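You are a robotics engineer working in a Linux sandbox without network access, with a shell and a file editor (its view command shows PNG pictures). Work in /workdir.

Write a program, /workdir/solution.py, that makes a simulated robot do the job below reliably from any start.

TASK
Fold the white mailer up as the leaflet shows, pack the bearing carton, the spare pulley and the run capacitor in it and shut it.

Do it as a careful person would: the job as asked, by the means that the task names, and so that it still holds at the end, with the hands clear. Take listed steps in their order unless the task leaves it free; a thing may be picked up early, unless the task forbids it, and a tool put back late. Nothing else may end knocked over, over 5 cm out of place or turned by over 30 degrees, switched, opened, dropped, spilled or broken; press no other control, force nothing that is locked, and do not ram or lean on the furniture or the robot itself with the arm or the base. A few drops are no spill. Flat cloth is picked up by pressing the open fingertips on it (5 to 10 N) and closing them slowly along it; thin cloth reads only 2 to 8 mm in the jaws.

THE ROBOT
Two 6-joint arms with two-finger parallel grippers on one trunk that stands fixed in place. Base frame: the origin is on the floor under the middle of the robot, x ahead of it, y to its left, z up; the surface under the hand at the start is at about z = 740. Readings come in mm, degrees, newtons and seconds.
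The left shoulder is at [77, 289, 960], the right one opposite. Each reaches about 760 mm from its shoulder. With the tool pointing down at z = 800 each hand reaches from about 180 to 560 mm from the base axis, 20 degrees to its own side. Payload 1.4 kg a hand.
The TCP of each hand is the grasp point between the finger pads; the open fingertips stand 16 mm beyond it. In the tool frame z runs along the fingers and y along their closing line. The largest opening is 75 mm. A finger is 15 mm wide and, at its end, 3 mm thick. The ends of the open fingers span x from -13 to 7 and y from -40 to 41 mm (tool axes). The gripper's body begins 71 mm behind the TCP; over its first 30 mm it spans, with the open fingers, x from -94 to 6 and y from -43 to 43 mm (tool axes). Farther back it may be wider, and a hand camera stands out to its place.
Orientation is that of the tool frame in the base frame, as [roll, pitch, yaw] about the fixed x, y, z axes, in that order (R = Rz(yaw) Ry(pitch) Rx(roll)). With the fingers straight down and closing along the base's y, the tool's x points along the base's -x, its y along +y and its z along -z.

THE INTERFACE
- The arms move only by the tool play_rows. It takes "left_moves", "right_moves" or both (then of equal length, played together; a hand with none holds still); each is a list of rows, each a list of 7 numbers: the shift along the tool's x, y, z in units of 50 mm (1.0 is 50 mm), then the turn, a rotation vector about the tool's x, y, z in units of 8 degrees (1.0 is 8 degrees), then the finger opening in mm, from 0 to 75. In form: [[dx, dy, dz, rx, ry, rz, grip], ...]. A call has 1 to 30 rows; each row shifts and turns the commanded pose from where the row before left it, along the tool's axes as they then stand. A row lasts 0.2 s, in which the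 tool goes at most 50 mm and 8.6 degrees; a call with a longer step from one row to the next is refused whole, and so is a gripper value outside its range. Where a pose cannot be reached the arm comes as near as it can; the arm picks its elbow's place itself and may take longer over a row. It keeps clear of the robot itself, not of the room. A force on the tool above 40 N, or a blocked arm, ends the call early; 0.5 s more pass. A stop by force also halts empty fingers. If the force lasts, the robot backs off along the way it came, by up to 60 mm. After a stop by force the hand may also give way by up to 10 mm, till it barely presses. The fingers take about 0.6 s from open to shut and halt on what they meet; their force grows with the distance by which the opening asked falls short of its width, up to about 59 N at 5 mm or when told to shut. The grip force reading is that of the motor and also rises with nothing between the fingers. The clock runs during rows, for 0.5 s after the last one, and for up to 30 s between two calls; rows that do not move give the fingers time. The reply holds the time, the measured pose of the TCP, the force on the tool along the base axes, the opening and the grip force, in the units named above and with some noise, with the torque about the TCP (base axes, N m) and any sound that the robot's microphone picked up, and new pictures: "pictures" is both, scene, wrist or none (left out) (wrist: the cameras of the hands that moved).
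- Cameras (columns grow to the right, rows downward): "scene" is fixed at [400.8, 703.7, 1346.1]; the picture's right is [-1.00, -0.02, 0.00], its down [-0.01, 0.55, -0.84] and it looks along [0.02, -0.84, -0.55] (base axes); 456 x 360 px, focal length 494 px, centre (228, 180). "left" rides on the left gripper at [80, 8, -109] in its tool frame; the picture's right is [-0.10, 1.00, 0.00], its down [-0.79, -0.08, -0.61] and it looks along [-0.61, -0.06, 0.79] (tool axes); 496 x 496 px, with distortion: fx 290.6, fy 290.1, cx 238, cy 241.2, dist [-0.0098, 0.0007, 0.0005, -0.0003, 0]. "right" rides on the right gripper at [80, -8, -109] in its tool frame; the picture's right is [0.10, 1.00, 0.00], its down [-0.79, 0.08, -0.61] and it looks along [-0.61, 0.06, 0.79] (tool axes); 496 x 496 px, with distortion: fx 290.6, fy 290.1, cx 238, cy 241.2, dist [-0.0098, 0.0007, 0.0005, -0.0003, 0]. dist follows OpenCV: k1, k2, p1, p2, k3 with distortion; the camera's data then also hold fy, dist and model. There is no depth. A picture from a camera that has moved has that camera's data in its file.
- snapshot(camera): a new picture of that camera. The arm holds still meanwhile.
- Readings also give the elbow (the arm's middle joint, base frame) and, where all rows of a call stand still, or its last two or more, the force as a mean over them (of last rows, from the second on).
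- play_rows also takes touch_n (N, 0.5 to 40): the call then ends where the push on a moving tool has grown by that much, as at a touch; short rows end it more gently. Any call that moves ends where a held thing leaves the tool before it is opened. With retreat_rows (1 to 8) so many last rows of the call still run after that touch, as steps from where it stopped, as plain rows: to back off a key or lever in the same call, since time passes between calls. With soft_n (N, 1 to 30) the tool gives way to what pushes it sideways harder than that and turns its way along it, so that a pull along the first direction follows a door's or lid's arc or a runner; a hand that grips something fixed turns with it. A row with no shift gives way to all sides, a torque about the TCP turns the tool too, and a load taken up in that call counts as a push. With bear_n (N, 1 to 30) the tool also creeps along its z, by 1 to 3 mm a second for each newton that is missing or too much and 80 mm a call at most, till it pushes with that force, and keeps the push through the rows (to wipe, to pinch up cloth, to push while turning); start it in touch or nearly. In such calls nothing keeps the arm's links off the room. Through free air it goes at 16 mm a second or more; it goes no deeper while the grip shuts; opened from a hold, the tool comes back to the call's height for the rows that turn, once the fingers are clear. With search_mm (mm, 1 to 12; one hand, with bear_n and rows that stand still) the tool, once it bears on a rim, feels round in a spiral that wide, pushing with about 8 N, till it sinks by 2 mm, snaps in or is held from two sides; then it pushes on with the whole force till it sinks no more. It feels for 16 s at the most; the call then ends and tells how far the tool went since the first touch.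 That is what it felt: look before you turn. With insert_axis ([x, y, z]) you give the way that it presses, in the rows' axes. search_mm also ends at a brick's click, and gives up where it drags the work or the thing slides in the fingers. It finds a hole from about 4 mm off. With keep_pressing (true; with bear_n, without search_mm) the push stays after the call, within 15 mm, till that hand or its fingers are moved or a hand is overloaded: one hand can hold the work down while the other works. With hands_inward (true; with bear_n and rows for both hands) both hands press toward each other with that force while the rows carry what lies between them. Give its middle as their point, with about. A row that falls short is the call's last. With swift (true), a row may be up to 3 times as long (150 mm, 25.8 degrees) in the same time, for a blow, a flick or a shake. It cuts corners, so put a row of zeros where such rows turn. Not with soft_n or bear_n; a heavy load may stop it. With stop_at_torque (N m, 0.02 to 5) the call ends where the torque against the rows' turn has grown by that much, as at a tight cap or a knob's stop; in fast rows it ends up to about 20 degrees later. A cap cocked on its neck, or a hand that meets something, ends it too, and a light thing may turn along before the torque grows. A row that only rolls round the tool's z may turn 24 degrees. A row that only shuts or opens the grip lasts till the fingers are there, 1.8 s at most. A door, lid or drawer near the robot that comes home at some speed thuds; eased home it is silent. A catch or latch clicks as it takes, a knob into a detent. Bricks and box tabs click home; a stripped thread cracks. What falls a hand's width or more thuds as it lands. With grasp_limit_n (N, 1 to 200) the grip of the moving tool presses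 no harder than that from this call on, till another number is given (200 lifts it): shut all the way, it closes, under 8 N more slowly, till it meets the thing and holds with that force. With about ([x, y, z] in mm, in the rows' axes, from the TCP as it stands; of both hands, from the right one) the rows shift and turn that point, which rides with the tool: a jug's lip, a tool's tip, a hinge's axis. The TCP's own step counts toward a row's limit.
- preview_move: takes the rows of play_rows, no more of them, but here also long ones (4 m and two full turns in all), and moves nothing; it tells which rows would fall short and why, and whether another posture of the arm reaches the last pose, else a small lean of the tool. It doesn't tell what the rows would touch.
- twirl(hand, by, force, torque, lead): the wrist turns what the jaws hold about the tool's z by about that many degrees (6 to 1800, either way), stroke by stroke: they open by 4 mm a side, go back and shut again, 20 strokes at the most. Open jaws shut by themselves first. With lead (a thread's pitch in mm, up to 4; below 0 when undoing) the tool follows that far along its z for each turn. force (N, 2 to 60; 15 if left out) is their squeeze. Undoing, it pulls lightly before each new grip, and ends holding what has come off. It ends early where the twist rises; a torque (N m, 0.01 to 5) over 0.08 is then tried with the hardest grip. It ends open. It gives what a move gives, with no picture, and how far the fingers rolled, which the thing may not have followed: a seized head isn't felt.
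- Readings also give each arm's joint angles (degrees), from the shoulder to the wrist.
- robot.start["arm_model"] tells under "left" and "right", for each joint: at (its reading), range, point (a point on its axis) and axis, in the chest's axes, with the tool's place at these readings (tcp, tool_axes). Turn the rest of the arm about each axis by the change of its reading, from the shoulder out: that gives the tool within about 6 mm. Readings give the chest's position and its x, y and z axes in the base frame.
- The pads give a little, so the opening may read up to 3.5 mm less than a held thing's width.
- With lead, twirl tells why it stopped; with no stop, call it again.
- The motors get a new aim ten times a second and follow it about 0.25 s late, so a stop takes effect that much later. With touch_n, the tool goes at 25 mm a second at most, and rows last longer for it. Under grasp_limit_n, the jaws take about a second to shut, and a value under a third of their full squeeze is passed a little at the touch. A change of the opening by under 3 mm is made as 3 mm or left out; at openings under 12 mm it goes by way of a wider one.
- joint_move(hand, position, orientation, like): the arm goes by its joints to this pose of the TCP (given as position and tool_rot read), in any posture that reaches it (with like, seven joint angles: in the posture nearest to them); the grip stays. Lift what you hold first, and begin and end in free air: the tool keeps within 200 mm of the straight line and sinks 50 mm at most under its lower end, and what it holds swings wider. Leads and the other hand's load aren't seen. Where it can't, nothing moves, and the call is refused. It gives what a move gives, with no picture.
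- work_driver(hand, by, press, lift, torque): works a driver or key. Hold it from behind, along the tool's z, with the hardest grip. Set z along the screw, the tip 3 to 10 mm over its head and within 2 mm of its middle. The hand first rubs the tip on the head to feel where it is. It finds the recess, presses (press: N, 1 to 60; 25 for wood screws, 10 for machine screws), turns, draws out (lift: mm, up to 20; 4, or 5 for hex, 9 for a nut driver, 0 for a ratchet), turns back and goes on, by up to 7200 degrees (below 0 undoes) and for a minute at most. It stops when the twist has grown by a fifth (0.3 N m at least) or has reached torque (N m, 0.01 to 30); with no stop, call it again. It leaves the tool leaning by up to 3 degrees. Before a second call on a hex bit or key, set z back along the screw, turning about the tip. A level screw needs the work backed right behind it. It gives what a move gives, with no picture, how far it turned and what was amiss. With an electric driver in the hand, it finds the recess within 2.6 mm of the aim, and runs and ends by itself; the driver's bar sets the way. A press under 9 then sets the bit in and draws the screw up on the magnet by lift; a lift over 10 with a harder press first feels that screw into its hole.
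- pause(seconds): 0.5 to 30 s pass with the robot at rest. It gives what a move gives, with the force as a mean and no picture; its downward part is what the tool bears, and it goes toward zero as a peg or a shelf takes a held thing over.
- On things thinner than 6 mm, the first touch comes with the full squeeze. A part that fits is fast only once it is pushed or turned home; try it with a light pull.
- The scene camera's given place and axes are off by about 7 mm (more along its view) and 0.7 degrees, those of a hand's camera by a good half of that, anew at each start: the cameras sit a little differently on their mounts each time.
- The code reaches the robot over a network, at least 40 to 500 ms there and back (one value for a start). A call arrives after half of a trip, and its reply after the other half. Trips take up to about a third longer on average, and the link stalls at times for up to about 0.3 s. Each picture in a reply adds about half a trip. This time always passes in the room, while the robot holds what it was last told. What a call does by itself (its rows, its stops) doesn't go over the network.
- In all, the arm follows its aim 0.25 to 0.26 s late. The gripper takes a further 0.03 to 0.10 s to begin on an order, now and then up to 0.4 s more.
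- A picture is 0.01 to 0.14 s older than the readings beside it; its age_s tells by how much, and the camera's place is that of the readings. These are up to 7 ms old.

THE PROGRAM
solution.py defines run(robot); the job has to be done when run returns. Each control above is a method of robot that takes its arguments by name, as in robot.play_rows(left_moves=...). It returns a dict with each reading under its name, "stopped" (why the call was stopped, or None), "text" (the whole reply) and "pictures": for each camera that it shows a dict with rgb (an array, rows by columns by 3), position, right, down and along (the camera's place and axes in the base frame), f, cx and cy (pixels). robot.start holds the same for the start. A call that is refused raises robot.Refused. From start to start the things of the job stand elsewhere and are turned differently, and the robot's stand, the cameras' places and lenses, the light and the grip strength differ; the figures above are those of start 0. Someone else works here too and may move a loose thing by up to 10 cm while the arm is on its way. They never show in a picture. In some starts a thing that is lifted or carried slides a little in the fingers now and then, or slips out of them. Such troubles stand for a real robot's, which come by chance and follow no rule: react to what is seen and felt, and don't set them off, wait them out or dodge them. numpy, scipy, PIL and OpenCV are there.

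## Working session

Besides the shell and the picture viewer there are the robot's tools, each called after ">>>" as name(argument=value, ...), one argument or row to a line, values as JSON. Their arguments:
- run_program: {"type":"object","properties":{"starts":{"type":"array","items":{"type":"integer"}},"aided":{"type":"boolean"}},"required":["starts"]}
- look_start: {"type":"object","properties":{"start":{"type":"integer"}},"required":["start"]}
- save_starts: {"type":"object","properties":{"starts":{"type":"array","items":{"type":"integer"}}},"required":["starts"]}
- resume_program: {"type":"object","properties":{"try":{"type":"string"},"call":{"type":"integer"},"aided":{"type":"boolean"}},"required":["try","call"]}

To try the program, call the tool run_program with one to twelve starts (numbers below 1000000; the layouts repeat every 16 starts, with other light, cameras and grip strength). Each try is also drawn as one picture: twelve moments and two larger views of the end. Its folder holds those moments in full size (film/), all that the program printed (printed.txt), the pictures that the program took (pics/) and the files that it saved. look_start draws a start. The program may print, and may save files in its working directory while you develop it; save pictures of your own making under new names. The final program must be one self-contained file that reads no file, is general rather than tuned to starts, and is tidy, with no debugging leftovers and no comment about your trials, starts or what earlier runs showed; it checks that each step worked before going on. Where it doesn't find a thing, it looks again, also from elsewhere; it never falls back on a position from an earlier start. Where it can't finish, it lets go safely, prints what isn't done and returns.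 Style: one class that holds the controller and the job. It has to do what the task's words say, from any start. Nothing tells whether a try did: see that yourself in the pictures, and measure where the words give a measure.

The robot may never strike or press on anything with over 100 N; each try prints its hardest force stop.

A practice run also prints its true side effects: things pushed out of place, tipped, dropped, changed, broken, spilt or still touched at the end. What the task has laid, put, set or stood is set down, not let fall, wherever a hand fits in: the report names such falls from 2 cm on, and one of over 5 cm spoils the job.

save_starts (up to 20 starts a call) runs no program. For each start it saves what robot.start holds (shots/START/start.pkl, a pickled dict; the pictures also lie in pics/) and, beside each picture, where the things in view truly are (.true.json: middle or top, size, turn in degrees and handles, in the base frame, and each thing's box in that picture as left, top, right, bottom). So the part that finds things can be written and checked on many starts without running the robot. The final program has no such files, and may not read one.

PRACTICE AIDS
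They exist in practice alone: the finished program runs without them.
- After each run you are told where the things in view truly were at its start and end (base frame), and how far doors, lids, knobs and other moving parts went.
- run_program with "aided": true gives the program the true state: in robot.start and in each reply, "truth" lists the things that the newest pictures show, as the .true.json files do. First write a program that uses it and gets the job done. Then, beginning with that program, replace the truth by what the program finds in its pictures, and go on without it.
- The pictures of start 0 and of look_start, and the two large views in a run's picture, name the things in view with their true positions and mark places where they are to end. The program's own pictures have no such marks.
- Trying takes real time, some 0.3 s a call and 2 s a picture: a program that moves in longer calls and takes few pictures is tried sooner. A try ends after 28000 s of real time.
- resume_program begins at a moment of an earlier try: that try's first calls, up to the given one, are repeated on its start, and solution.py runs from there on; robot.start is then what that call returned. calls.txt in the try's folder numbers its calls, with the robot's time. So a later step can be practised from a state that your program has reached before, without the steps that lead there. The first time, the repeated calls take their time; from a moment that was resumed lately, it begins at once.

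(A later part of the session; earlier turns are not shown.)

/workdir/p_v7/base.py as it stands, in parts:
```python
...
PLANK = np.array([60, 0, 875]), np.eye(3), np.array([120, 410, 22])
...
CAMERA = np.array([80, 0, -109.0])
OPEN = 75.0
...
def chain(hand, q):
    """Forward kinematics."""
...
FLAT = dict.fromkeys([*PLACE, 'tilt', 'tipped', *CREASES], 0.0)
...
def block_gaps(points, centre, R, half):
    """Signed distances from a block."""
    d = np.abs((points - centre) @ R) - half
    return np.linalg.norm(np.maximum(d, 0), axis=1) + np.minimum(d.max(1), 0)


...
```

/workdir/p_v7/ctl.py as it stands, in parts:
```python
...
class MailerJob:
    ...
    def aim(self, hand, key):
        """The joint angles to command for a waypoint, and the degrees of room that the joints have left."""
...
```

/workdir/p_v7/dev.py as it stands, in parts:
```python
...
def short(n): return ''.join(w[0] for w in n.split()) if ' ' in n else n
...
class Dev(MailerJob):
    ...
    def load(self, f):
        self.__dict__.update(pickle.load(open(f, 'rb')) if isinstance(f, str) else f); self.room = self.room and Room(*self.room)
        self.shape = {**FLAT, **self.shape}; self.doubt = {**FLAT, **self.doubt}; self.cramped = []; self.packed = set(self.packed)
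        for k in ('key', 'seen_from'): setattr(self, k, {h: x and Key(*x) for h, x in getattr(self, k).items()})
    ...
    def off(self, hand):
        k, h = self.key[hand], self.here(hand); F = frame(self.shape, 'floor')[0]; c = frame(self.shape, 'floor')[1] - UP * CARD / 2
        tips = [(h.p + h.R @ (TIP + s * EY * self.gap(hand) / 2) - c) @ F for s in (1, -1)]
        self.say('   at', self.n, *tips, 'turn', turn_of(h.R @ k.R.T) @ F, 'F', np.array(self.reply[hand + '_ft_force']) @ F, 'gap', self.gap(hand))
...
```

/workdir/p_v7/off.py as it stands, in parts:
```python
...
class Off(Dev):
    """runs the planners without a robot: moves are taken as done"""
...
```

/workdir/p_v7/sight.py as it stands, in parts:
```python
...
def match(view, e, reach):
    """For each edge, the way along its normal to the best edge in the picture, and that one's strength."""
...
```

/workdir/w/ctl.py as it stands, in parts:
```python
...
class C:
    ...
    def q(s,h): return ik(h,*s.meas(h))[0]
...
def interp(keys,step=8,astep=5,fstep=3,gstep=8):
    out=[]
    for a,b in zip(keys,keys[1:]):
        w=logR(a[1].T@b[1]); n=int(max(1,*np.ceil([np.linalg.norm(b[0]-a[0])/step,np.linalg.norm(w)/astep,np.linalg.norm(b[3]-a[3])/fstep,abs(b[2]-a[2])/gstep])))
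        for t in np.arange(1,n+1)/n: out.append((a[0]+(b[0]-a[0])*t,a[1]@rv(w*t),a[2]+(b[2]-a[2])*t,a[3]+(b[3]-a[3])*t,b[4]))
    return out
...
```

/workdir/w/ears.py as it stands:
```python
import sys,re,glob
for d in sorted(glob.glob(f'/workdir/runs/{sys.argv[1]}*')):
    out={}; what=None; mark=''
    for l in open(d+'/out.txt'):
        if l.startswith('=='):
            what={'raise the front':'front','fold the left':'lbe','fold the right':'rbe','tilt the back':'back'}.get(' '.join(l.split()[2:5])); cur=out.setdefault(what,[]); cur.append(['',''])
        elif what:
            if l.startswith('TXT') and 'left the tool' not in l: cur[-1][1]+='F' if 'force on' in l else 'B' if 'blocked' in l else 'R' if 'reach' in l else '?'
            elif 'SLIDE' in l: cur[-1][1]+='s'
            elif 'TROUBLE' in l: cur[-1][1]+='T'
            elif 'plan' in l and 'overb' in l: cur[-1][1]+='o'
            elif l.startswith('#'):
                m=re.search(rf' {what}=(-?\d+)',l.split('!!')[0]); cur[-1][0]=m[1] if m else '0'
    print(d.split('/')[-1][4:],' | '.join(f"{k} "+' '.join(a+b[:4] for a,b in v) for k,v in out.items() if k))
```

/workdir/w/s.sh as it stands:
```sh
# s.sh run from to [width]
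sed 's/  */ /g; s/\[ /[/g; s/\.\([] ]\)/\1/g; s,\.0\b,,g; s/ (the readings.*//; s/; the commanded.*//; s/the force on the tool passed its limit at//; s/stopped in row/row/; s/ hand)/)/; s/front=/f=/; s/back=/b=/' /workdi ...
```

```bash
cd /workdir; sh w/s.sh 059_start22 120 200 150 | grep -v pinching | head -24;  sh w/s.sh 059_start22 255 310 150; python3 - <<'E'
import pickle,glob,re,numpy as np
exec(open('/workdir/p/off.py').read())
for f in sorted(glob.glob('/workdir/runs/059_start22/ob*.pkl'),key=lambda f:int(re.findall(r'ob(\d+)',f)[0])):
    n=int(re.findall(r'ob(\d+)',f)[0])
    if 120<n<330:
        d=pickle.load(open(f,'rb')); T=d['T']; b=d['before']['blocks']
        print(n,T['spare pulley']['centre'] if 'spare pulley' in T else None, b['spare pulley'][0].round() if 'spare pulley' in b else None,end=' | ')
E
```

```text
# 126 r 3 [344 -248 -168] f=84 lfe=-13 rfe=-13 run:5/14 g[2]
 DRAG 126 spare pulley [637 -80] [416 19]
 plan r dragging q7 gap27 1 [18 31 22]
# 131 r 3 [344 -248 -168] f=84 lfe=-13 rfe=-13 run:7/11 
# 141 r 3 [344 -248 -168] f=84 lfe=-13 rfe=-13 run:8/11 
 SLIDE 141 [364 -195 -144]
 plan r sliding q18 gap24 -1 [0 0]
# 144 r 2 [344 -248 -168] f=84 lfe=-13 rfe=-13 run:8/11 
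# 151 r 2 [361 -198 -145] f=85 lfe=-13 rfe=-13 run:8/11 g[2]
# 155 r 2 [361 -197 -145] f=85 lfe=-13 rfe=-13 
# 162 r 2 [357 -199 -145] f=85 lfe=-13 lbe=9 rfe=-13 g[69]
# 170 r 2 [353 -202 -146] f=85 lfe=-13 lbe=20 rfe=-13 g[67]
# 178 r 2 [350 -204 -146] f=85 lfe=-13 lbe=29 rfe=-13 g[65]
# 184 r 2 [340 -210 -147] f=85 lfe=-13 lbe=36 rfe=-13 
TXT 187 row 12 (right):  40 N
# 191 r 2 [328 -218 -148] f=85 lfe=-13 lbe=31 rfe=-13 
 SLIDE 191 [364 -180 -140]
 plan r sliding q16 gap14 -1 [-1 -11]
# 194 r 2 [328 -218 -148] f=85 lfe=-13 lbe=31 rfe=-13 
# 257 r 2 [363 -181 -142] f=85 lfe=-14 lbe=80 rfe=-13 rbe=62 
 plan r pinching q4 gap11 (-1, 1) [88 -25 47]
# 263 r 2 [363 -181 -142] f=85 lfe=-14 lbe=80 rfe=-13 rbe=81 
 plan r lifting q6 gap12 1 [37 89 82]
# 279 r 5 [364 -181 -142] f=84 b=34 lfe=-13 lbe=80 rfe=-13 rbe=81 run:12/-88 g[2]
 SLIDE 279 [388 -195 -96]
 plan r sliding q20 gap24 -1 [0 0]
# 283 r 2 [364 -181 -142] f=84 b=34 lfe=-13 lbe=80 rfe=-13 rbe=81 
TXT 287 heard: thud, thud
# 290 r 2 [391 -196 -97] f=84 b=31 lfe=-13 lbe=80 rfe=-13 rbe=81 !! x:-5 spa? g[3]
 SEARCH 303 ['spa'] 8 spa?
 plan r holding_front q30 gap13 -1 [50 25]
# 306 r 2 [391 -195 -97] f=84 b=31 lfe=-13 lbe=80 rfe=-13 rbe=81 spa? 
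126 [633.0, -75.0, 749.0] [635. -79. 750.] | 131 [633.0, -75.0, 749.0] [637. -80. 750.] | 141 [420.0, 27.0, 749.0] [416.  19. 750.] | 144 [420.0, 27.0, 749.0] [423.  25. 750.] | 151 [420.0, 27.0, 749.0] [422.  25. 750.] | 155 [420.0, 27.0, 749.0] [422.  24. 750.] | 162 [420.0, 27.0, 749.0] [425.  23. 750.] | 170 [420.0, 27.0, 749.0] [424.  24. 750.] | 178 [420.0, 27.0, 749.0] [424.  24. 750.] | 184 [420.0, 27.0, 749.0] [424.  24. 750.] | 191 [420.0, 27.0, 749.0] [423.  24. 750.] | 194 [420.0, 27.0, 749.0] [423.  24. 750.] | 202 [420.0, 27.0, 749.0] [421.  24. 750.] | 205 [420.0, 27.0, 749.0] [421.  24. 750.] | 211 [420.0, 27.0, 749.0] [425.  23. 750.] | 217 [420.0, 27.0, 749.0] [423.  24. 750.] | 224 [420.0, 27.0, 749.0] [423.  24. 750.] | 227 [420.0, 27.0, 749.0] [424.  24. 750.] | 235 [420.0, 27.0, 749.0] [423.  22. 750.] | 243 [420.0, 27.0, 749.0] [422.  22. 750.] | 251 [420.0, 27.0, 749.0] [423.  22. 750.] | 257 [420.0, 27.0, 749.0] [423.  22. 750.] | 263 [420.0, 27.0, 749.0] [423.  21. 750.] | 279 [420.0, 27.0, 749.0] [423.  21. 750.] | 283 [420.0, 27.0, 749.0] [423.  25. 750.] | 290 [425.0, -17.0, 9.0] [421.  25. 750.] | 306 [425.0, -17.0, 9.0] None | 312 [425.0, -17.0, 9.0] None | 326 [425.0, -17.0, 9.0] None | 
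```

```bash
cd /workdir; sh w/s.sh 059_start18 322 600 170 | cut -c1-150 | head -70
```

```text
# 326 l 2 [400 -153 -101] f=85 b=90 lfe=78 lbe=83 rfe=86 rbe=87 g[2]
 plan l rolling q28 gap11 1 [33 50 44 44]
 T 334 roll [399 -154 -100] b=84 lfe=90 lbe=90 lo=90 lt=8 li=6 rfe=86 rbe=88 {'lo': 0, 'ro': 0, 'back': 0}
 T 337 roll0 [399 -155 -100] b=84 lfe=98 lbe=105 lo=92 lt=44 li=13 rfe=86 rbe=88 {'lo': 0, 'ro': 0, 'back': 0}
 T 340 roll1 [399 -154 -100] b=84 lfe=99 lbe=103 lo=91 lt=76 li=15 rfe=86 rbe=88 {'lo': 0, 'ro': 0, 'back': 0}
TROUBLE 341 make the first side wall forced
# 350 r 4 [378 -139 -99] f=82 b=37 lid=10 tuck=-3 lfe=80 lbe=84 lo=51 lt=14 li=77 rfe=72 rbe=64 TIPPED !! x:7 back:-7 lt:28 li:-30 rw:5 run:4/-12 
 DRAG 350 bearing carton [635 -179] [729 -297]
 plan r fetching q9 gap-3 0 [48 12 21]
# 353 r 2 [380 -139 -98] f=81 b=37 lfe=80 lbe=84 lo=55 lt=14 li=77 rfe=72 rbe=64 TIPPED !! x:6 back:-7 lid:11 lt:27 li:-31 rw:5 run:4/-12 
TROUBLE 357 make the first side wall the bearing carton was not caught
# 360 r 2 [390 -130 -100] f=82 b=38 lid=9 tuck=-4 lfe=80 lbe=84 lo=51 lt=14 li=77 lw=3 rfe=72 rbe=64 rw=5 TIPPED !! x:7 back:-7 lt:29 li:-27 bea:11/-3
 DRAG 360 bearing carton [635 -179] [590 -412]
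 plan r dragging q14 gap-2 1 [-4 31 25]
# 363 r 2 [392 -132 -100] f=81 b=38 lfe=80 lbe=84 lo=51 lt=14 li=77 rfe=72 rbe=64 TIPPED !! x:5 back:-7 lid:11 lt:29 li:-27 bea:11/-3 run:3/54 
# 374 r 4 [440 -219 -139] f=82 b=40 lfe=80 lbe=84 lo=49 lt=14 li=76 rfe=72 rbe=64 TIPPED !! x:8 y:-4 back:-12 lid:17 lbe:-5 lt:28 li:-28 lw:8 rw:13 be
 plan r lifting q9 gap0 1 [29 78 88]
# 378 r 2 [443 -220 -141] f=82 b=40 lfe=80 lbe=84 lo=47 lt=42 li=49 lw=9 rfe=72 rbe=64 TIPPED !! y:-5 back:-12 lid:17 lbe:-5 rw:13 bea:114/20 spa:106/
# 393 r 5 [451 -223 -142] f=82 b=47 lfe=79 lbe=84 lo=48 lt=15 li=75 rfe=73 rbe=69 !! lid:7 lt:27 li:-27 lw:6 rw:11 bea:114/20 spa:106/0 g[2]
 SLIDE 393 [404 -150 -100]
 plan r sliding q32 gap24 -1 [0 0]
# 396 r 2 [451 -223 -142] f=82 b=47 lid=7 lfe=79 lbe=84 lo=48 lt=15 li=75 lw=6 rfe=73 rbe=69 rw=11 !! lt:27 li:-26 bea:114/20 spa:106/0 
# 403 r 2 [408 -152 -101] f=82 b=42 lid=4 lfe=79 lbe=84 lo=48 lt=15 li=75 lw=5 rfe=73 rbe=69 rw=11 !! lt:27 li:-27 bea:114/20 spa:106/0 g[2]
 plan r lifting q12 gap4 1 [37 79 90]
# 407 r 2 [408 -152 -100] f=82 b=42 lfe=80 lbe=84 lo=46 lt=42 li=49 lw=3 rfe=73 rbe=69 !! rw:10 bea:114/20 spa:106/0 
# 415 l 2 [409 -153 -102] f=82 b=92 lfe=80 lbe=88 lo=48 lt=34 li=49 lw=3 rfe=71 rbe=78 !! lbe:-7 rw:6 bea:114/20 spa:106/0 g[2]
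TROUBLE 415 make the first side wall the left hand has no room
# 419 r 2 [406 -152 -102] f=81 b=48 tuck=4 lfe=79 lbe=84 lo=48 lt=16 li=75 rfe=70 rbe=82 rw=4 !! lt:22 li:-26 bea? spa:106/0 
 SEARCH 431 ['bea'] 8 bea? spa:106/0 run:6/-87
 SLIDE 431 [396 -165 -96]
 plan r sliding q44 gap23 -1 [0 0]
# 434 r 2 [406 -152 -102] f=81 b=48 tuck=4 lfe=79 lbe=84 lo=48 lt=16 li=75 lw=3 rfe=70 rbe=82 rw=3 !! x:-4 lt:22 li:-26 bea? spa:106/0 run:6/-87 
# 444 r 3 [397 -165 -95] f=82 b=44 tuck=4 lfe=79 lbe=84 lo=47 lt=16 li=75 rfe=70 rbe=82 !! lt:22 li:-26 bea? spa:106/0 run:7/-27 g[2]
 SEARCH 457 ['bea'] 8 bea? spa:106/0
 plan l holding_front q30 gap11 1 [50 17]
# 461 l 2 [397 -165 -96] f=82 b=44 tuck=4 lfe=79 lbe=84 lo=47 lt=16 li=75 rfe=70 rbe=82 !! lt:22 li:-25 spa? 
# 467 r 2 [397 -166 -96] f=85 b=44 tuck=4 lfe=82 lbe=84 lo=47 lt=16 li=75 rfe=70 rbe=82 !! lt:22 li:-25 g[2]
 plan r sweeping q13 gap12 -1 [-92 37 3]
# 476 l 3 [396 -167 -96] f=85 b=44 tuck=3 lfe=82 lbe=84 lo=47 lt=16 li=75 rfe=86 rbe=82 !! lt:22 li:-24 
 plan r lifting q22 gap6 1 [45 87 90]
# 480 r 2 [396 -167 -96] f=85 b=44 lfe=80 lbe=84 lo=46 lt=37 li=51 rfe=86 rbe=82 
# 487 l 2 [396 -167 -96] f=85 b=92 tuck=3 lfe=82 lbe=88 lo=46 lt=37 li=51 rfe=86 rbe=87 !! lbe:-5 g[2]
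TROUBLE 487 make the first side wall the left hand has no room
# 491 r 2 [396 -165 -94] f=85 b=47 tuck=3 lfe=81 lbe=84 lo=47 lt=16 li=75 rfe=86 rbe=82 !! lt:22 li:-24 
 SLIDE 491 [380 -180 -96]
 plan r sliding q42 gap25 -1 [0 0]
# 494 r 2 [396 -165 -94] f=85 b=47 tuck=3 lfe=81 lbe=84 lo=47 lt=16 li=75 rfe=86 rbe=82 !! lt:21 li:-24 
# 503 r 3 [380 -177 -95] f=85 b=45 tuck=3 lfe=82 lbe=84 lo=47 lt=16 li=75 rfe=86 rbe=82 !! lt:13 li:-24 run:5/-24 g[2]
 plan r lifting q22 gap7 1 [45 87 90]
# 506 r 2 [380 -178 -95] f=85 b=45 lfe=81 lbe=84 lo=46 lt=28 li=52 rfe=86 rbe=82 run:5/-24 
# 513 l 2 [379 -179 -95] f=85 b=91 tuck=3 lfe=82 lbe=88 lo=46 lt=28 li=52 rfe=86 rbe=87 run:5/-24 g[2]
TROUBLE 513 make the first side wall the left hand has no room
# 517 r 2 [379 -179 -93] f=84 b=45 lfe=81 lbe=84 lo=48 lt=16 li=75 rfe=86 rbe=81 !! lt:17 li:-20 run:5/-24 
 SLIDE 517 [412 -180 -100]
 plan r sliding q44 gap25 -1 [0 0]
# 520 r 2 [379 -180 -93] f=84 b=45 tuck=3 lfe=81 lbe=84 lo=46 lt=16 li=75 rfe=86 rbe=81 !! lt:17 li:-21 run:5/-24 
# 527 r 2 [407 -180 -99] f=86 b=44 tuck=3 lfe=83 lbe=84 lo=46 lt=16 li=75 rfe=86 rbe=81 !! lt:16 li:-21 run:5/-24 g[2]
 SLIDE 527 [412 -180 -100]
 plan r sliding q38 gap26 -1 [0 0]
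# 535 r 2 [409 -181 -99] f=86 b=44 tuck=3 lfe=82 lbe=84 lo=46 lt=16 li=75 rfe=86 rbe=81 !! lt:16 li:-20 run:5/-24 g[2]
 plan r lifting q23 gap7 1 [45 87 90]
# 538 r 2 [409 -181 -99] f=86 b=44 lfe=81 lbe=84 lo=46 lt=32 li=55 rfe=86 rbe=81 run:5/-24 
# 545 l 2 [409 -181 -100] f=86 b=91 tuck=3 lfe=82 lbe=87 lo=46 lt=31 li=55 rfe=85 rbe=86 !! lbe:-5 run:5/-24 g[2]
TROUBLE 545 make the first side wall the left hand has no room
# 549 r 2 [408 -181 -99] f=86 b=47 tuck=3 lfe=82 lbe=84 lo=46 lt=16 li=75 rfe=84 rbe=82 !! lt:17 li:-18 run:5/-24 
 SLIDE 549 [396 -195 -96]
 plan r sliding q40 gap28 -1 [0 0]
# 552 r 2 [408 -181 -99] f=86 b=47 tuck=3 lfe=82 lbe=84 lo=46 lt=16 li=75 rfe=84 rbe=82 !! lt:17 li:-18 run:5/-24 
# 559 r 2 [395 -192 -96] f=86 b=45 tuck=3 lfe=82 lbe=84 lo=46 lt=16 li=75 rfe=84 rbe=82 !! lt:17 li:-18 g[2]
 plan r lifting q26 gap7 1 [46 86 90]
```

```bash
cd /workdir; sh w/s.sh 059_start41 420 470 170; echo; sh w/s.sh 059_start20 420 520 130; echo; sh w/s.sh 059_start31 385 430 130; python3 w/ears.py 059
```

```text
 T 421 roll [411 -156 -99] f=88 rfe=90 rbe=90 ro=90 rt=7 ri=5 {'lo': 0, 'ro': 2, 'front': 2}
 T 424 roll0 [411 -156 -99] f=88 rfe=90 rbe=90 ro=90 rt=48 ri=11 {'lo': 0, 'ro': 0, 'front': 0}
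 T 427 roll1 [411 -156 -99] f=88 rfe=90 rbe=90 ro=90 rt=82 ri=10 {'lo': 0, 'ro': 0, 'front': 0}
 T 431 roll3 [411 -155 -99] f=88 b=89 rfe=90 rbe=90 ro=90 rt=99 ri=26 {'lo': 0, 'ro': 0, 'front': 0, 'back': 0}
TXT 439 heard: click, click
# 453 r 5 [415 -160 -98] f=89 b=89 !! x:-4 yaw:-2 spa? run:3/-13 g[8, 9]
TROUBLE 453 make the second side wall the mailer is not recognised
# 461 l 4 [416 -162 -97] f=89 b=89 
 plan r carrying q14 gap0 (180, -1) [18 2]
# 469 r 4 [416 -162 -97] f=89 b=89 

# 422 l 2 [390 210 -85] f=85 b=34 lfe=84 lbe=80 rfe=-11 rbe=81 
# 428 r 2 [392 210 -85] f=86 b=34 lfe=84 lbe=80 rfe=-11 rbe=81 g[2]
 plan r sweeping q23 gap12 -1 [-92 30 -0]
# 438 l 3 [390 211 -84] f=85 b=34 lfe=84 lbe=80 rfe=83 rbe=81 
 plan l lifting q6 gap7 -1 [46 84 90]
# 441 l 2 [390 211 -84] f=85 b=34 lfe=84 lbe=80 rfe=83 rbe=81 
# 448 r 2 [391 210 -83] f=85 b=90 lfe=84 lbe=84 rfe=83 rbe=81 g[2]
TROUBLE 448 make the first side wall the right hand has no room
# 452 l 2 [391 210 -84] f=85 b=46 lfe=84 lbe=80 rfe=83 rbe=81 
 SLIDE 452 [372 210 -88]
 plan l sliding q10 gap33 -1 [0 0]
# 455 l 2 [391 210 -84] f=85 b=46 lfe=84 lbe=80 rfe=83 rbe=81 
# 462 l 2 [379 209 -87] f=84 b=43 lfe=84 lbe=80 rfe=83 rbe=81 g[2]
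 SLIDE 462 [372 210 -88]
 plan l sliding q13 gap33 -1 [0 0]
# 470 l 2 [378 210 -87] f=85 b=43 lfe=84 lbe=80 rfe=83 rbe=81 g[2]
 SLIDE 470 [372 210 -88]
 plan l sliding q14 gap33 -1 [0 0]
# 478 l 2 [380 211 -88] f=85 b=42 lfe=84 lbe=80 rfe=83 rbe=81 g[2]
 SLIDE 478 [372 210 -88]
 plan l sliding q14 gap33 -1 [0 0]
# 486 l 2 [379 212 -88] f=85 b=42 lfe=84 lbe=80 rfe=83 rbe=81 g[2]
 SLIDE 486 [372 210 -88]
 plan l sliding q14 gap33 -1 [0 0]
# 494 l 2 [377 211 -87] f=85 b=42 lfe=84 lbe=80 rfe=83 rbe=81 g[2]
 SLIDE 494 [372 210 -88]
 plan l sliding q14 gap33 -1 [0 0]
# 502 l 2 [381 211 -87] f=85 b=42 lfe=84 lbe=80 rfe=83 rbe=81 g[3]
 SLIDE 502 [372 210 -88]
 plan l sliding q14 gap33 -1 [0 0]
# 510 l 2 [379 211 -88] f=85 b=42 lfe=84 lbe=80 rfe=83 rbe=81 g[3]
 SLIDE 510 [372 210 -80]
 plan l sliding q41 gap33 1 [0 0]
# 519 l 2 [374 210 -80] f=85 b=42 lfe=84 lbe=80 rfe=83 rbe=81 g[3]
 plan l lifting q17 gap7 -1 [46 84 90]

# 390 r 2 [396 190 -80] f=86 b=36 lfe=85 lbe=79 rfe=-10 rbe=79 run:8/-18 g[2]
 plan r sweeping q25 gap12 -1 [-91 28 0]
# 398 l 2 [394 191 -79] f=85 b=36 lfe=85 lbe=79 rfe=80 rbe=79 run:8/-18 
TROUBLE 398 make the first side wall the right hand has no room
# 401 l 2 [394 191 -79] f=85 b=36 lfe=85 lbe=79 rfe=80 rbe=79 
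 DRAG 401 spare pulley [424 466] [424 526]
 plan l dragging q39 gap38 1 [0 22 22]
# 404 l 2 [394 191 -79] f=85 b=36 lfe=85 lbe=79 rfe=80 rbe=79 
# 409 l 2 [394 191 -79] f=85 b=35 lfe=85 lbe=79 rfe=80 rbe=79 
 SLIDE 409 [388 210 -84]
 plan l sliding q44 gap32 1 [0 0]
# 412 l 2 [394 191 -79] f=85 b=36 lfe=85 lbe=79 rfe=80 rbe=79 
# 419 l 2 [391 207 -84] f=85 b=35 lfe=85 lbe=79 rfe=80 rbe=79 g[2]
 plan l lifting q10 gap7 -1 [46 86 90]
# 422 l 2 [391 207 -84] f=85 b=35 lfe=85 lbe=79 rfe=79 rbe=79 
# 429 r 2 [392 207 -83] f=85 b=91 lfe=85 lbe=85 rfe=80 rbe=79 g[2]
 plan r rolling q12 gap1 -1 [31 49 49 45]
start11 front 6 21 31 35 58 69 82so 85o | lbe 9s 22s 32 49 76 85 | rbe 0RRRR 9 11R 21 33 64 80 | back 30 39
start17 front 4 6 21 31 38 58 69 81so 85o | lbe 9 24 33F 42s 71 83 | rbe 8 20 28 37 72 82 | back 33 33T 37s
start18 front 7 20 31 38 43 64 80so 86o | lbe 9 12 23 34 38 44F 75 84 | rbe 0RR 9 21 34 63 82 | back 35
start20 front 5 18 29 34 52 80o 85o | lbe 6ss 15ssss 23 35 66 80 | rbe 6 16 28sss 40s 72 81 | back 0T 38s
start22 front 5 19 30 22o? 34o 79o 84o | lbe 9s 20 29 36 31F 39s 72 80 | rbe 6 19 32 62 81 | back 34
start28 front 6ssss 19 30 41 80o 85o | lbe 9 22s 36 67 81 | rbe 9 15 22 34 73B 84 | back 37
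start31 front 0sT 5ss 18 29 32ss 41 63 81o 85o | lbe 8s 20 29 34 60 79 | rbe 6 15 25 36 36F 71 80 | back 30 30T 39s
start41 front 6 17 28 22o? 80o 86o | lbe 0T 6s 19 28 31 61 61F 79 85 | rbe 0RR 6 14 29 64 81 | back 39
start46 front 6 17 28 80o 85o | lbe 9s 25F 35 67 79 84 | rbe 0FRR 0RRR 0sRRR 0RR 0sRRR 0sRRR 0sFRR 0RR 0RR 9 21 34 66 78 83 | back 30 40
```

```bash
cd /workdir; cat w/ears.py | head -30; sh w/s.sh 059_start46 175 250 200 | head -30; cat w/t6.py
```

```text
import sys,re,glob
for d in sorted(glob.glob(f'/workdir/runs/{sys.argv[1]}*')):
    out={}; what=None; mark=''
    for l in open(d+'/out.txt'):
        if l.startswith('=='):
            what={'raise the front':'front','fold the left':'lbe','fold the right':'rbe','tilt the back':'back'}.get(' '.join(l.split()[2:5])); cur=out.setdefault(what,[]); cur.append(['',''])
        elif what:
            if l.startswith('TXT') and 'left the tool' not in l: cur[-1][1]+='F' if 'force on' in l else 'B' if 'blocked' in l else 'R' if 'reach' in l else '?'
            elif 'SLIDE' in l: cur[-1][1]+='s'
            elif 'TROUBLE' in l: cur[-1][1]+='T'
            elif 'plan' in l and 'overb' in l: cur[-1][1]+='o'
            elif l.startswith('#'):
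                m=re.search(rf' {what}=(-?\d+)',l.split('!!')[0]); cur[-1][0]=m[1] if m else '0'
    print(d.split('/')[-1][4:],' | '.join(f"{k} "+' '.join(a+b[:4] for a,b in v) for k,v in out.items() if k))
# 175 r 2 [341 -180 -149] f=85 lfe=-13 lbe=84 rfe=-12 run:5/12 g[0]
 plan r pinching q3 gap15 (-1, 1) [90 -24 45]
TXT 177 right hand out of reach, approached as far as the arm can: row 16 (row 16: the arm would meet the robot's body; short by 8 mm and 2 degrees)
TXT 181 right hand out of reach, approached as far as the arm can: row 5 (row 5: the arm would meet the robot's body; short by 4 mm and 1 degrees)
TXT 183 right hand out of reach, approached as far as the arm can: row 2 (row 2: the arm would meet the robot's body; short by 15 mm and 3 degrees)
# 187 r 2 [350 -171 -147] f=85 lfe=-13 lbe=84 rfe=-12 run:5/12 g[34]
 SLIDE 187 [340 -180 -148]
 plan r sliding q11 gap24 -1 [0 0]
# 190 r 2 [350 -171 -147] f=85 lfe=-12 lbe=84 rfe=-12 run:5/12 
# 198 r 2 [341 -178 -147] f=85 lfe=-12 lbe=84 rfe=-12 run:5/12 g[2]
 plan r pinching q3 gap11 (-1, 1) [86 -24 45]
# 201 r 2 [340 -178 -147] f=85 lfe=-13 lbe=84 rfe=-12 run:5/12 
TXT 203 right hand out of reach, approached as far as the arm can: row 16 (row 16: the arm would meet the robot's body; short by 9 mm and 2 degrees)
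TXT 207 right hand out of reach, approached as far as the arm can: row 7 (row 7: the arm would meet the robot's body; short by 4 mm and 1 degrees)
TXT 209 right hand out of reach, approached as far as the arm can: row 2 (row 2: the arm would meet the robot's body; short by 26 mm and 5 degrees)
# 213 r 2 [345 -175 -145] f=85 lfe=-13 lbe=84 rfe=-12 run:5/12 g[0]
 plan r pinching q5 gap10 (-1, 1) [88 -25 45]
TXT 215 right hand out of reach, approached as far as the arm can: row 16 (row 16: the arm would meet the robot's body; short by 6 mm and 1 degrees)
TXT 219 right hand out of reach, approached as far as the arm can: row 6 (row 6: the arm would meet the robot's body; short by 10 mm and 2 degrees)
# 223 r 2 [352 -169 -145] f=85 lfe=-12 lbe=84 rfe=-12 run:5/12 g[40]
 SLIDE 223 [340 -180 -148]
 plan r sliding q11 gap24 -1 [0 0]
# 226 r 2 [352 -169 -145] f=85 lfe=-12 lbe=84 rfe=-12 run:5/12 
# 234 r 2 [342 -178 -147] f=85 lfe=-12 lbe=84 rfe=-12 run:5/12 g[2]
 plan r pinching q4 gap13 (-1, 1) [89 -24 45]
# 237 r 2 [342 -178 -147] f=85 lfe=-13 lbe=84 rfe=-12 run:5/12 
TXT 239 right hand out of reach, approached as far as the arm can: row 16 (row 16: the arm would meet the robot's body; short by 8 mm and 1 degrees)
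TXT 243 right hand out of reach, approached as far as the arm can: row 5 (row 5: the arm would meet the robot's body; short by 4 mm and 1 degrees)
TXT 245 right hand out of reach, approached as far as the arm can: row 2 (row 2: the arm would meet the robot's body; short by 15 mm and 3 degrees)
# 249 r 2 [350 -169 -145] f=85 lfe=-12 lbe=84 rfe=-12 run:5/12 g[38]
exec(open('/workdir/p/off.py').read())
# show the fit of observe pickles: run n [n..]
run=sys.argv[1]; ims=[]; S=Off(sorted(glob.glob(f'/workdir/runs/{run}/st*.pkl'))[0],True)
for n in sys.argv[2:]:
    D=pickle.load(open(f'/workdir/runs/{run}/ob{n}.pkl','rb')); V=[view_of(p) for p in D['pics']]
    f=refine(V,D['after'],D['after'],{k:.3 for k in FLAT}); print(n,[v.camera for v in V],round(f.score),round(f.found,2),f.lost,{short(k):round(v) for k,v in D['before']['shape'].items() if abs(v)>3},{short(k):round(v) for k,v in D['after'].items() if abs(v)>3})
    ims+=[overlay(v,D['after'],1.0) for v in f.views]
mosaic(ims,3 if len(ims)>4 else 2)
```

```bash
cd /workdir; grep -c "robot's body" runs/05[4789]_*/out.txt | grep -v ":0"; cat > w/t22.py <<'E'
exec(open('/workdir/p/off.py').read())
def show(run,n,flap,hand,vals):
    D=pickle.load(open(f'/workdir/runs/{run}/ob{n}.pkl','rb')); c=Off(D['before'],True); c.shape={**FLAT,**D['after']}
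    key=partial(c.pinch_key,flap,*vals)
    for pose in ((-16,25,-2.3,OPEN),(-16,4,-2.3,OPEN),(-16,3,-2.3,OPEN,10,.125),(-16,3,-2.3,OPEN,20,.125),(-16,3,10,70,20),(-16,3,20,70,20)):
        k=key(*pose); q,room=c.aim(hand,k); a=chain(hand,q); P=np.array([a.p+a.R@CAMERA,a.wrist,a.forearm,a.p+a.R@(-44,0,-87),a.p+a.R@(-94,0,-87),a.wrist+62*a.wrist_axis])
        print(pose[1:5],q.round(),round(room),block_gaps(P,*PLANK).round(),P[1].round(),P[4].round())
show('059_start46',201,'right back ear','right',((-1,1),86,-24))
show('059_start46',175,'right back ear','right',((-1,1),90,-24))
E
python3 w/t22.py; sed -n 176,178p runs/059_start46/calls.txt | cut -c1-600; grep -h -B3 "robot's body" runs/059_start{11,18,41}/out.txt | cut -c1-170 | head -24
```

```text
runs/054_start12/out.txt:3
runs/054_start4/out.txt:6
runs/057_start12/out.txt:7
runs/057_start8/out.txt:4
runs/059_start11/out.txt:5
runs/059_start18/out.txt:2
runs/059_start41/out.txt:2
runs/059_start46/out.txt:22
(25, -2.3, 75.0) [  4.   8.  61.   9. -23.  59.] 9 [ 51. 107. 144. 115. 139. 168.] [ 277. -285.  943.] [ 319. -352.  894.]
(4, -2.3, 75.0) [  4.  14.  62.   2. -23.  59.] 14 [ 61. 100. 127. 115. 139. 162.] [ 277. -285.  922.] [ 319. -352.  872.]
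(3, -2.3, 75.0, 10) [  4.  16.  64.   4. -22.  58.] 7 [ 47.  85. 115.  95. 121. 147.] [ 264. -286.  911.] [ 301. -352.  856.]
(3, -2.3, 75.0, 20) [  4.  18.  65.   7. -21.  57.] 4 [ 42.  70. 105.  77. 103. 132.] [ 250. -287.  902.] [ 282. -352.  843.]
(3, 10, 70, 20) [  8.  23.  52.  22. -25.  62.] 6 [ 46. 111. 146. 108. 138. 172.] [ 291. -266.  906.] [ 318. -336.  851.]
(3, 20, 70, 20) [ 11.  30.  41.  33. -28.  66.] 19 [ 71. 147. 182. 138. 169. 206.] [ 327. -247.  903.] [ 349. -321.  851.]
(25, -2.3, 75.0) [  3.   8.  61.   9. -23.  60.] 9 [ 52. 106. 143. 113. 136. 167.] [ 276. -287.  943.] [ 316. -355.  894.]
(4, -2.3, 75.0) [  3.  13.  62.   2. -23.  60.] 14 [ 62.  99. 126. 113. 136. 161.] [ 276. -287.  922.] [ 316. -355.  872.]
(3, -2.3, 75.0, 10) [  3.  16.  64.   5. -22.  59.] 7 [ 48.  84. 115.  94. 119. 146.] [ 263. -288.  911.] [ 299. -355.  857.]
(3, -2.3, 75.0, 20) [  3.  17.  65.   7. -21.  58.] 4 [ 42.  69. 105.  75. 100. 131.] [ 249. -288.  902.] [ 280. -355.  844.]
(3, 10, 70, 20) [  8.  23.  52.  22. -25.  63.] 7 [ 48. 111. 147. 107. 136. 171.] [ 291. -268.  907.] [ 316. -340.  851.]
(3, 20, 70, 20) [ 11.  30.  41.  33. -28.  67.] 20 [ 73. 147. 182. 138. 168. 206.] [ 327. -250.  903.] [ 348. -325.  851.]
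176 443.6 s play_rows
177 447.4 s play_rows
178 448.2 s joint_move
== 207 fold the right back ear (562s)
  plan r pinching q3 gap10 (-1, 1) [ 88. -25.  48.]
# 210 r 2 [ 345 -175 -141] front=85 lfe=-12 lbe=85 rfe=-11   
TXT 212 right hand out of reach, approached as far as the arm can: row 15 (row 15: the arm would meet the robot's body; short by 11.0 mm and 2.0 degrees)
TXT 216 right hand out of reach, approached as far as the arm can: row 5 (row 5: the arm would meet the robot's body; short by 4.0 mm and 1.0 degrees)
TXT 218 right hand out of reach, approached as far as the arm can: row 2 (row 2: the arm would meet the robot's body; short by 34.0 mm and 6.0 degrees)
TXT 220 right hand out of reach, approached as far as the arm can: row 2 (row 2: the arm would meet the robot's body; short by 19.0 mm and 4.0 degrees)
--
# 237 r 2 [ 362 -154 -138] front=85 lfe=-11 lbe=84 rfe=-11 rbe=9  bea:9/-5 g[71]
== 237 fold the right back ear (632s)
  plan r pinching q4 gap10 (-1, 1) [ 88. -25.  46.]
TXT 239 right hand out of reach, approached as far as the arm can: row 17 (row 17: the arm would meet the robot's body; short by 9.0 mm and 2.0 degrees)
--
== 202 fold the right back ear (616s)
  plan r pinching q2 gap10 (-1, 1) [ 88. -25.  47.]
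# 205 r 2 [ 348 -214 -147] front=85 lfe=-13 lbe=84 rfe=-13  run:4/27 
TXT 207 right hand out of reach, approached as far as the arm can: row 17 (row 17: the arm would meet the robot's body; short by 10.0 mm and 2.0 degrees)
TXT 211 right hand out of reach, approached as far as the arm can: row 6 (row 6: the arm would meet the robot's body; short by 8.0 mm and 2.0 degrees)
--
== 218 fold the right back ear (652s)
  plan r pinching q2 gap10 (-1, 1) [ 88. -25.  43.]
# 221 r 2 [ 354 -205 -150] front=85 lfe=-15 lbe=85 rfe=-14   
TXT 223 right hand out of reach, approached as far as the arm can: row 17 (row 17: the arm would meet the robot's body; short by 8.0 mm and 2.0 degrees)
TXT 227 right hand out of reach, approached as far as the arm can: row 8 (row 8: the arm would meet the robot's body; short by 3.0 mm and 1.0 degrees)
```

```bash
cd /workdir; cat > w/t23.py <<'E'
exec(open('/workdir/p/off.py').read())
out=[]
for d in sorted(glob.glob('/workdir/runs/05[789]_*')):
    L=open(d+'/out.txt').read().split('\n'); last=None
    for i,l in enumerate(L):
        if l.startswith('#'): last=int(l.split()[1])
        if l.startswith('=='): what=l
        m=re.match(r'  plan (\w) pinching q\S+ gap\S+ \((-?\d), (-?\d)\) \[(.*)\]',l)
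        if m and not (L[i+1].startswith('#') and L[i+2].startswith('  plan')):
            n=int(L[i+1].split()[1]) if L[i+1].startswith('#') and not L[i+2].startswith('==') else last
            j=i+1; body=0
            while j<len(L) and not L[j].startswith('=='): body+="robot's body" in L[j]; j+=1
            flap='front' if 'front' in what else 'left back ear' if 'left' in what else 'right back ear'; hand='left' if m[1]=='l' else 'right'
            D=pickle.load(open(f'{d}/ob{n}.pkl','rb')); c=Off(D['before'],True); c.shape={**FLAT,**D['after']}
            if c.shape[flap]>27: continue
            v=[float(x) for x in m[4].split()]; key=partial(c.pinch_key,flap,(int(m[2]),int(m[3])),v[0],v[1]); ang=max(c.shape[flap],0)
            a=chain(hand,c.aim(hand,key(-12,3,np.interp(ang,(5,15),(-2.3,2)),OPEN,20,.125*(ang<7)))[0]); P=np.array([a.p+a.R@CAMERA,a.wrist,a.forearm]); g=block_gaps(P,*PLANK)
            if g[0]<60 or g[1]<85 or body: out.append((round(g[0]),round(g[1]),body,d[-11:],n,short(flap),P[0].round().tolist(),P[1].round().tolist()))
for o in sorted(out): print(*o)
E
python3 w/t23.py
```

```text
38 61 0 059_start20 46 front [181.0, 94.0, 815.0] [241.0, -7.0, 884.0]
38 64 2 059_start46 163 rbe [175.0, -217.0, 815.0] [243.0, -295.0, 905.0]
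38 77 2 059_start41 221 rbe [183.0, -235.0, 815.0] [257.0, -311.0, 901.0]
39 70 2 059_start18 205 rbe [180.0, -239.0, 814.0] [250.0, -318.0, 901.0]
39 92 4 /057_start8 169 rbe [178.0, -247.0, 814.0] [272.0, -297.0, 900.0]
39 93 0 059_start20 39 front [209.0, 51.0, 828.0] [273.0, -61.0, 873.0]
40 68 2 059_start46 288 rbe [176.0, -216.0, 813.0] [247.0, -290.0, 903.0]
40 69 4 059_start11 210 rbe [166.0, -229.0, 813.0] [249.0, -289.0, 904.0]
40 85 0 059_start41 231 rbe [188.0, -236.0, 814.0] [265.0, -310.0, 899.0]
40 88 0 059_start41 239 rbe [190.0, -236.0, 814.0] [268.0, -310.0, 899.0]
40 99 0 059_start41 247 rbe [197.0, -234.0, 817.0] [279.0, -304.0, 901.0]
41 67 3 059_start46 201 rbe [175.0, -216.0, 812.0] [247.0, -289.0, 903.0]
41 100 0 /058_start3 208 rbe [192.0, -242.0, 814.0] [280.0, -304.0, 899.0]
41 101 0 058_start10 39 front [221.0, -211.0, 852.0] [281.0, -95.0, 891.0]
41 107 0 058_start25 275 rbe [196.0, -239.0, 815.0] [287.0, -301.0, 897.0]
42 65 0 059_start31 81 front [201.0, 98.0, 817.0] [245.0, -14.0, 881.0]
42 66 3 059_start46 175 rbe [176.0, -216.0, 811.0] [246.0, -290.0, 903.0]
42 69 3 059_start46 237 rbe [177.0, -219.0, 811.0] [249.0, -291.0, 902.0]
42 70 3 059_start46 263 rbe [178.0, -219.0, 811.0] [250.0, -291.0, 902.0]
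42 73 0 059_start31 88 front [209.0, 78.0, 823.0] [253.0, -39.0, 879.0]
42 94 1 059_start11 237 rbe [184.0, -217.0, 811.0] [274.0, -270.0, 900.0]
42 101 0 058_start10 46 front [221.0, -206.0, 850.0] [281.0, -91.0, 892.0]
42 111 0 /058_start3 224 rbe [199.0, -237.0, 816.0] [291.0, -293.0, 899.0]
43 102 0 059_start11 246 rbe [191.0, -214.0, 811.0] [282.0, -265.0, 900.0]
43 103 0 059_start20 57 front [217.0, 56.0, 830.0] [283.0, -55.0, 875.0]
44 73 2 059_start46 213 rbe [179.0, -217.0, 809.0] [253.0, -286.0, 901.0]
44 75 2 059_start46 314 rbe [182.0, -212.0, 809.0] [255.0, -281.0, 901.0]
44 97 0 058_start10 256 rbe [199.0, -233.0, 814.0] [277.0, -303.0, 901.0]
44 105 0 058_start25 268 rbe [198.0, -238.0, 813.0] [285.0, -302.0, 896.0]
44 109 0 058_start11 45 front [222.0, -131.0, 841.0] [289.0, -16.0, 868.0]
44 109 0 058_start11 52 front [223.0, -131.0, 841.0] [289.0, -14.0, 865.0]
44 109 0 059_start11 254 rbe [197.0, -209.0, 812.0] [289.0, -258.0, 900.0]
44 110 0 059_start11 45 front [222.0, -131.0, 842.0] [290.0, -15.0, 868.0]
44 112 0 059_start18 41 front [224.0, -319.0, 854.0] [292.0, -206.0, 891.0]
45 108 0 059_start20 194 lbe [192.0, 164.0, 810.0] [288.0, 204.0, 898.0]
45 110 0 059_start11 52 front [223.0, -130.0, 841.0] [290.0, -13.0, 866.0]
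45 118 0 058_start25 283 rbe [205.0, -234.0, 816.0] [298.0, -294.0, 898.0]
46 85 0 059_start31 96 front [216.0, 84.0, 824.0] [265.0, -30.0, 881.0]
46 94 0 059_start46 355 rbe [192.0, -212.0, 809.0] [274.0, -275.0, 898.0]
46 110 0 059_start20 203 lbe [194.0, 161.0, 809.0] [289.0, 201.0, 898.0]
46 141 0 /058_start8 187 rbe [222.0, -249.0, 834.0] [320.0, -315.0, 902.0]
46 143 0 /058_start8 194 rbe [222.0, -246.0, 834.0] [322.0, -310.0, 901.0]
47 89 0 /058_start6 241 rbe [227.0, -294.0, 852.0] [269.0, -416.0, 897.0]
47 131 0 059_start17 223 rbe [226.0, -277.0, 846.0] [311.0, -371.0, 898.0]
47 143 0 058_start17 43 front [226.0, -173.0, 841.0] [323.0, -85.0, 879.0]
48 92 0 059_start46 346 rbe [193.0, -211.0, 807.0] [272.0, -276.0, 898.0]
48 105 0 059_start46 363 rbe [201.0, -206.0, 810.0] [285.0, -266.0, 899.0]
48 115 0 058_start10 241 rbe [222.0, -254.0, 831.0] [295.0, -345.0, 902.0]
48 115 0 059_start18 48 front [228.0, -316.0, 855.0] [295.0, -202.0, 888.0]
48 131 0 058_start17 228 rbe [226.0, -268.0, 840.0] [311.0, -357.0, 900.0]
48 143 0 059_start17 50 front [226.0, -169.0, 841.0] [323.0, -79.0, 876.0]
48 144 0 058_start17 50 front [227.0, -168.0, 841.0] [324.0, -78.0, 875.0]
48 147 0 /057_start8 185 rbe [224.0, -259.0, 834.0] [327.0, -318.0, 900.0]
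49 117 0 /058_start5 243 rbe [207.0, -228.0, 812.0] [297.0, -287.0, 896.0]
49 119 0 059_start18 215 rbe [225.0, -259.0, 835.0] [299.0, -353.0, 901.0]
49 122 0 059_start18 223 rbe [226.0, -262.0, 836.0] [302.0, -355.0, 901.0]
49 127 0 059_start28 182 lbe [209.0, 222.0, 814.0] [307.0, 273.0, 894.0]
49 128 0 057_start25 236 rbe [227.0, -275.0, 839.0] [308.0, -366.0, 900.0]
49 134 0 058_start11 342 rbe [225.0, -252.0, 835.0] [314.0, -332.0, 900.0]
49 135 0 /058_start3 201 rbe [224.0, -260.0, 832.0] [315.0, -336.0, 900.0]
49 136 0 059_start31 194 lbe [220.0, 232.0, 825.0] [316.0, 295.0, 899.0]
49 143 0 059_start17 58 front [227.0, -159.0, 840.0] [323.0, -67.0, 871.0]
49 144 0 057_start17 43 front [227.0, -173.0, 841.0] [324.0, -84.0, 877.0]
49 144 0 057_start17 50 front [227.0, -172.0, 841.0] [324.0, -83.0, 877.0]
49 148 0 /057_start8 192 rbe [225.0, -255.0, 832.0] [328.0, -312.0, 900.0]
50 92 0 /058_start6 248 rbe [230.0, -291.0, 851.0] [272.0, -412.0, 897.0]
50 119 0 058_start10 248 rbe [225.0, -255.0, 831.0] [299.0, -345.0, 902.0]
50 122 0 /058_start5 251 rbe [211.0, -228.0, 814.0] [302.0, -288.0, 897.0]
50 131 0 /057_start0 162 rbe [220.0, -239.0, 822.0] [311.0, -309.0, 895.0]
50 133 0 057_start17 226 rbe [229.0, -273.0, 846.0] [313.0, -368.0, 896.0]
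50 133 0 058_start30 255 rbe [227.0, -278.0, 835.0] [313.0, -365.0, 898.0]
50 134 0 059_start31 187 lbe [220.0, 231.0, 823.0] [314.0, 295.0, 899.0]
50 138 0 059_start11 230 rbe [225.0, -235.0, 831.0] [318.0, -307.0, 900.0]
50 139 0 058_start11 349 rbe [228.0, -252.0, 837.0] [319.0, -333.0, 899.0]
50 145 0 057_start17 58 front [228.0, -164.0, 840.0] [325.0, -74.0, 874.0]
50 145 0 059_start17 43 front [228.0, -172.0, 841.0] [325.0, -83.0, 877.0]
51 127 0 059_start22 227 rbe [228.0, -263.0, 836.0] [307.0, -354.0, 901.0]
51 135 0 058_start17 236 rbe [230.0, -269.0, 843.0] [315.0, -360.0, 899.0]
51 135 0 059_start17 231 rbe [231.0, -281.0, 848.0] [315.0, -376.0, 896.0]
51 161 0 057_start30 49 front [227.0, -100.0, 833.0] [341.0, -42.0, 881.0]
51 162 0 059_start46 46 front [228.0, -102.0, 834.0] [342.0, -44.0, 882.0]
52 129 0 059_start22 235 rbe [229.0, -259.0, 835.0] [309.0, -349.0, 901.0]
52 131 0 /058_start5 110 front [228.0, -123.0, 832.0] [311.0, -27.0, 881.0]
52 132 0 /058_start5 259 rbe [217.0, -223.0, 817.0] [312.0, -278.0, 898.0]
52 132 0 057_start25 244 rbe [230.0, -273.0, 838.0] [312.0, -362.0, 900.0]
52 136 0 058_start30 263 rbe [229.0, -277.0, 836.0] [316.0, -362.0, 899.0]
52 162 0 058_start30 49 front [228.0, -102.0, 833.0] [342.0, -44.0, 882.0]
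52 162 0 059_start46 39 front [228.0, -103.0, 834.0] [342.0, -45.0, 882.0]
53 114 0 058_start10 54 front [233.0, -212.0, 854.0] [294.0, -96.0, 891.0]
53 135 0 057_start17 234 rbe [232.0, -271.0, 846.0] [315.0, -367.0, 895.0]
53 137 0 059_start28 189 lbe [217.0, 215.0, 815.0] [317.0, 264.0, 895.0]
53 163 0 057_start30 42 front [229.0, -103.0, 833.0] [343.0, -45.0, 881.0]
53 163 0 058_start30 42 front [229.0, -103.0, 833.0] [343.0, -45.0, 882.0]
54 119 0 058_start11 60 front [233.0, -136.0, 843.0] [299.0, -20.0, 871.0]
54 120 0 059_start11 60 front [233.0, -135.0, 843.0] [300.0, -20.0, 873.0]
54 133 0 /058_start5 103 front [229.0, -124.0, 832.0] [313.0, -28.0, 881.0]
55 109 0 057_start12 74 front [221.0, 59.0, 817.0] [289.0, -46.0, 871.0]
55 141 0 058_start30 271 rbe [232.0, -268.0, 835.0] [321.0, -349.0, 900.0]
55 144 0 059_start31 202 lbe [227.0, 224.0, 825.0] [324.0, 283.0, 900.0]
55 145 0 058_start11 357 rbe [232.0, -241.0, 835.0] [325.0, -317.0, 902.0]
55 146 0 /058_start3 216 rbe [232.0, -253.0, 834.0] [326.0, -325.0, 901.0]
55 151 0 058_start17 58 front [234.0, -176.0, 843.0] [331.0, -87.0, 879.0]
55 158 0 /057_start8 200 rbe [231.0, -246.0, 834.0] [338.0, -299.0, 901.0]
55 168 0 057_start30 57 front [232.0, -111.0, 837.0] [348.0, -56.0, 884.0]
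55 168 0 059_start46 54 front [233.0, -112.0, 837.0] [348.0, -57.0, 885.0]
55 170 0 /058_start6 58 front [232.0, -121.0, 835.0] [350.0, -74.0, 885.0]
56 110 0 057_start12 67 front [222.0, 59.0, 817.0] [290.0, -47.0, 871.0]
56 118 0 /058_start3 67 front [233.0, -285.0, 833.0] [298.0, -187.0, 902.0]
56 124 0 059_start18 57 front [236.0, -323.0, 856.0] [304.0, -210.0, 891.0]
56 130 0 058_start10 264 rbe [232.0, -245.0, 831.0] [310.0, -330.0, 903.0]
56 139 0 /057_start0 40 front [235.0, -182.0, 841.0] [319.0, -84.0, 886.0]
56 139 0 /057_start0 47 front [235.0, -182.0, 842.0] [319.0, -84.0, 886.0]
56 151 0 059_start17 67 front [235.0, -166.0, 842.0] [331.0, -73.0, 873.0]
56 152 0 057_start17 67 front [235.0, -171.0, 842.0] [332.0, -82.0, 877.0]
56 155 0 /058_start8 202 rbe [233.0, -238.0, 835.0] [335.0, -299.0, 902.0]
56 155 0 /058_start8 210 rbe [233.0, -233.0, 834.0] [335.0, -293.0, 902.0]
56 158 0 /057_start8 208 rbe [232.0, -242.0, 832.0] [338.0, -293.0, 901.0]
56 169 0 057_start30 65 front [233.0, -113.0, 837.0] [349.0, -58.0, 885.0]
56 169 0 058_start30 58 front [233.0, -113.0, 837.0] [349.0, -58.0, 885.0]
56 174 0 /058_start6 66 front [235.0, -130.0, 839.0] [354.0, -86.0, 888.0]
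57 118 0 057_start12 82 front [226.0, 62.0, 820.0] [298.0, -41.0, 873.0]
57 118 0 057_start12 90 front [227.0, 61.0, 819.0] [298.0, -42.0, 873.0]
57 132 0 059_start18 231 rbe [234.0, -254.0, 836.0] [312.0, -345.0, 902.0]
57 134 0 /057_start0 170 rbe [220.0, -228.0, 812.0] [314.0, -289.0, 890.0]
57 138 0 /058_start5 126 front [233.0, -134.0, 833.0] [318.0, -41.0, 886.0]
57 141 0 /057_start0 234 rbe [228.0, -234.0, 821.0] [321.0, -300.0, 896.0]
57 143 0 058_start17 244 rbe [236.0, -259.0, 842.0] [323.0, -346.0, 901.0]
57 172 0 /058_start6 50 front [234.0, -124.0, 835.0] [352.0, -78.0, 885.0]
57 172 0 059_start22 50 front [234.0, -124.0, 834.0] [352.0, -77.0, 885.0]
58 103 0 /058_start6 256 rbe [238.0, -285.0, 851.0] [283.0, -405.0, 899.0]
58 121 0 /058_start3 60 front [235.0, -283.0, 833.0] [301.0, -184.0, 902.0]
58 139 0 059_start22 243 rbe [235.0, -251.0, 836.0] [319.0, -336.0, 902.0]
58 143 0 057_start25 252 rbe [236.0, -265.0, 838.0] [323.0, -350.0, 901.0]
58 143 0 057_start30 203 rbe [235.0, -258.0, 835.0] [323.0, -342.0, 896.0]
58 143 0 058_start17 252 rbe [236.0, -254.0, 840.0] [323.0, -339.0, 902.0]
58 173 0 /058_start6 43 front [235.0, -125.0, 835.0] [353.0, -79.0, 885.0]
59 104 0 /058_start6 264 rbe [238.0, -277.0, 846.0] [284.0, -393.0, 902.0]
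59 118 0 059_start28 99 front [228.0, 61.0, 819.0] [298.0, -44.0, 872.0]
59 142 0 /058_start5 118 front [236.0, -128.0, 835.0] [322.0, -33.0, 883.0]
59 145 0 059_start17 239 rbe [239.0, -269.0, 848.0] [325.0, -363.0, 897.0]
59 174 0 059_start22 43 front [236.0, -127.0, 834.0] [354.0, -80.0, 885.0]
59 176 0 059_start22 58 front [237.0, -133.0, 838.0] [356.0, -89.0, 888.0]
137 69 2 059_start46 336 rbe [316.0, -360.0, 839.0] [249.0, -254.0, 893.0]
144 67 0 /057_start0 199 rbe [323.0, -348.0, 833.0] [247.0, -242.0, 875.0]
146 67 0 /057_start0 211 rbe [325.0, -343.0, 834.0] [247.0, -237.0, 872.0]
164 70 0 059_start20 123 lbe [343.0, 274.0, 837.0] [250.0, 188.0, 887.0]
168 69 0 059_start20 187 lbe [347.0, 272.0, 836.0] [249.0, 192.0, 887.0]
```

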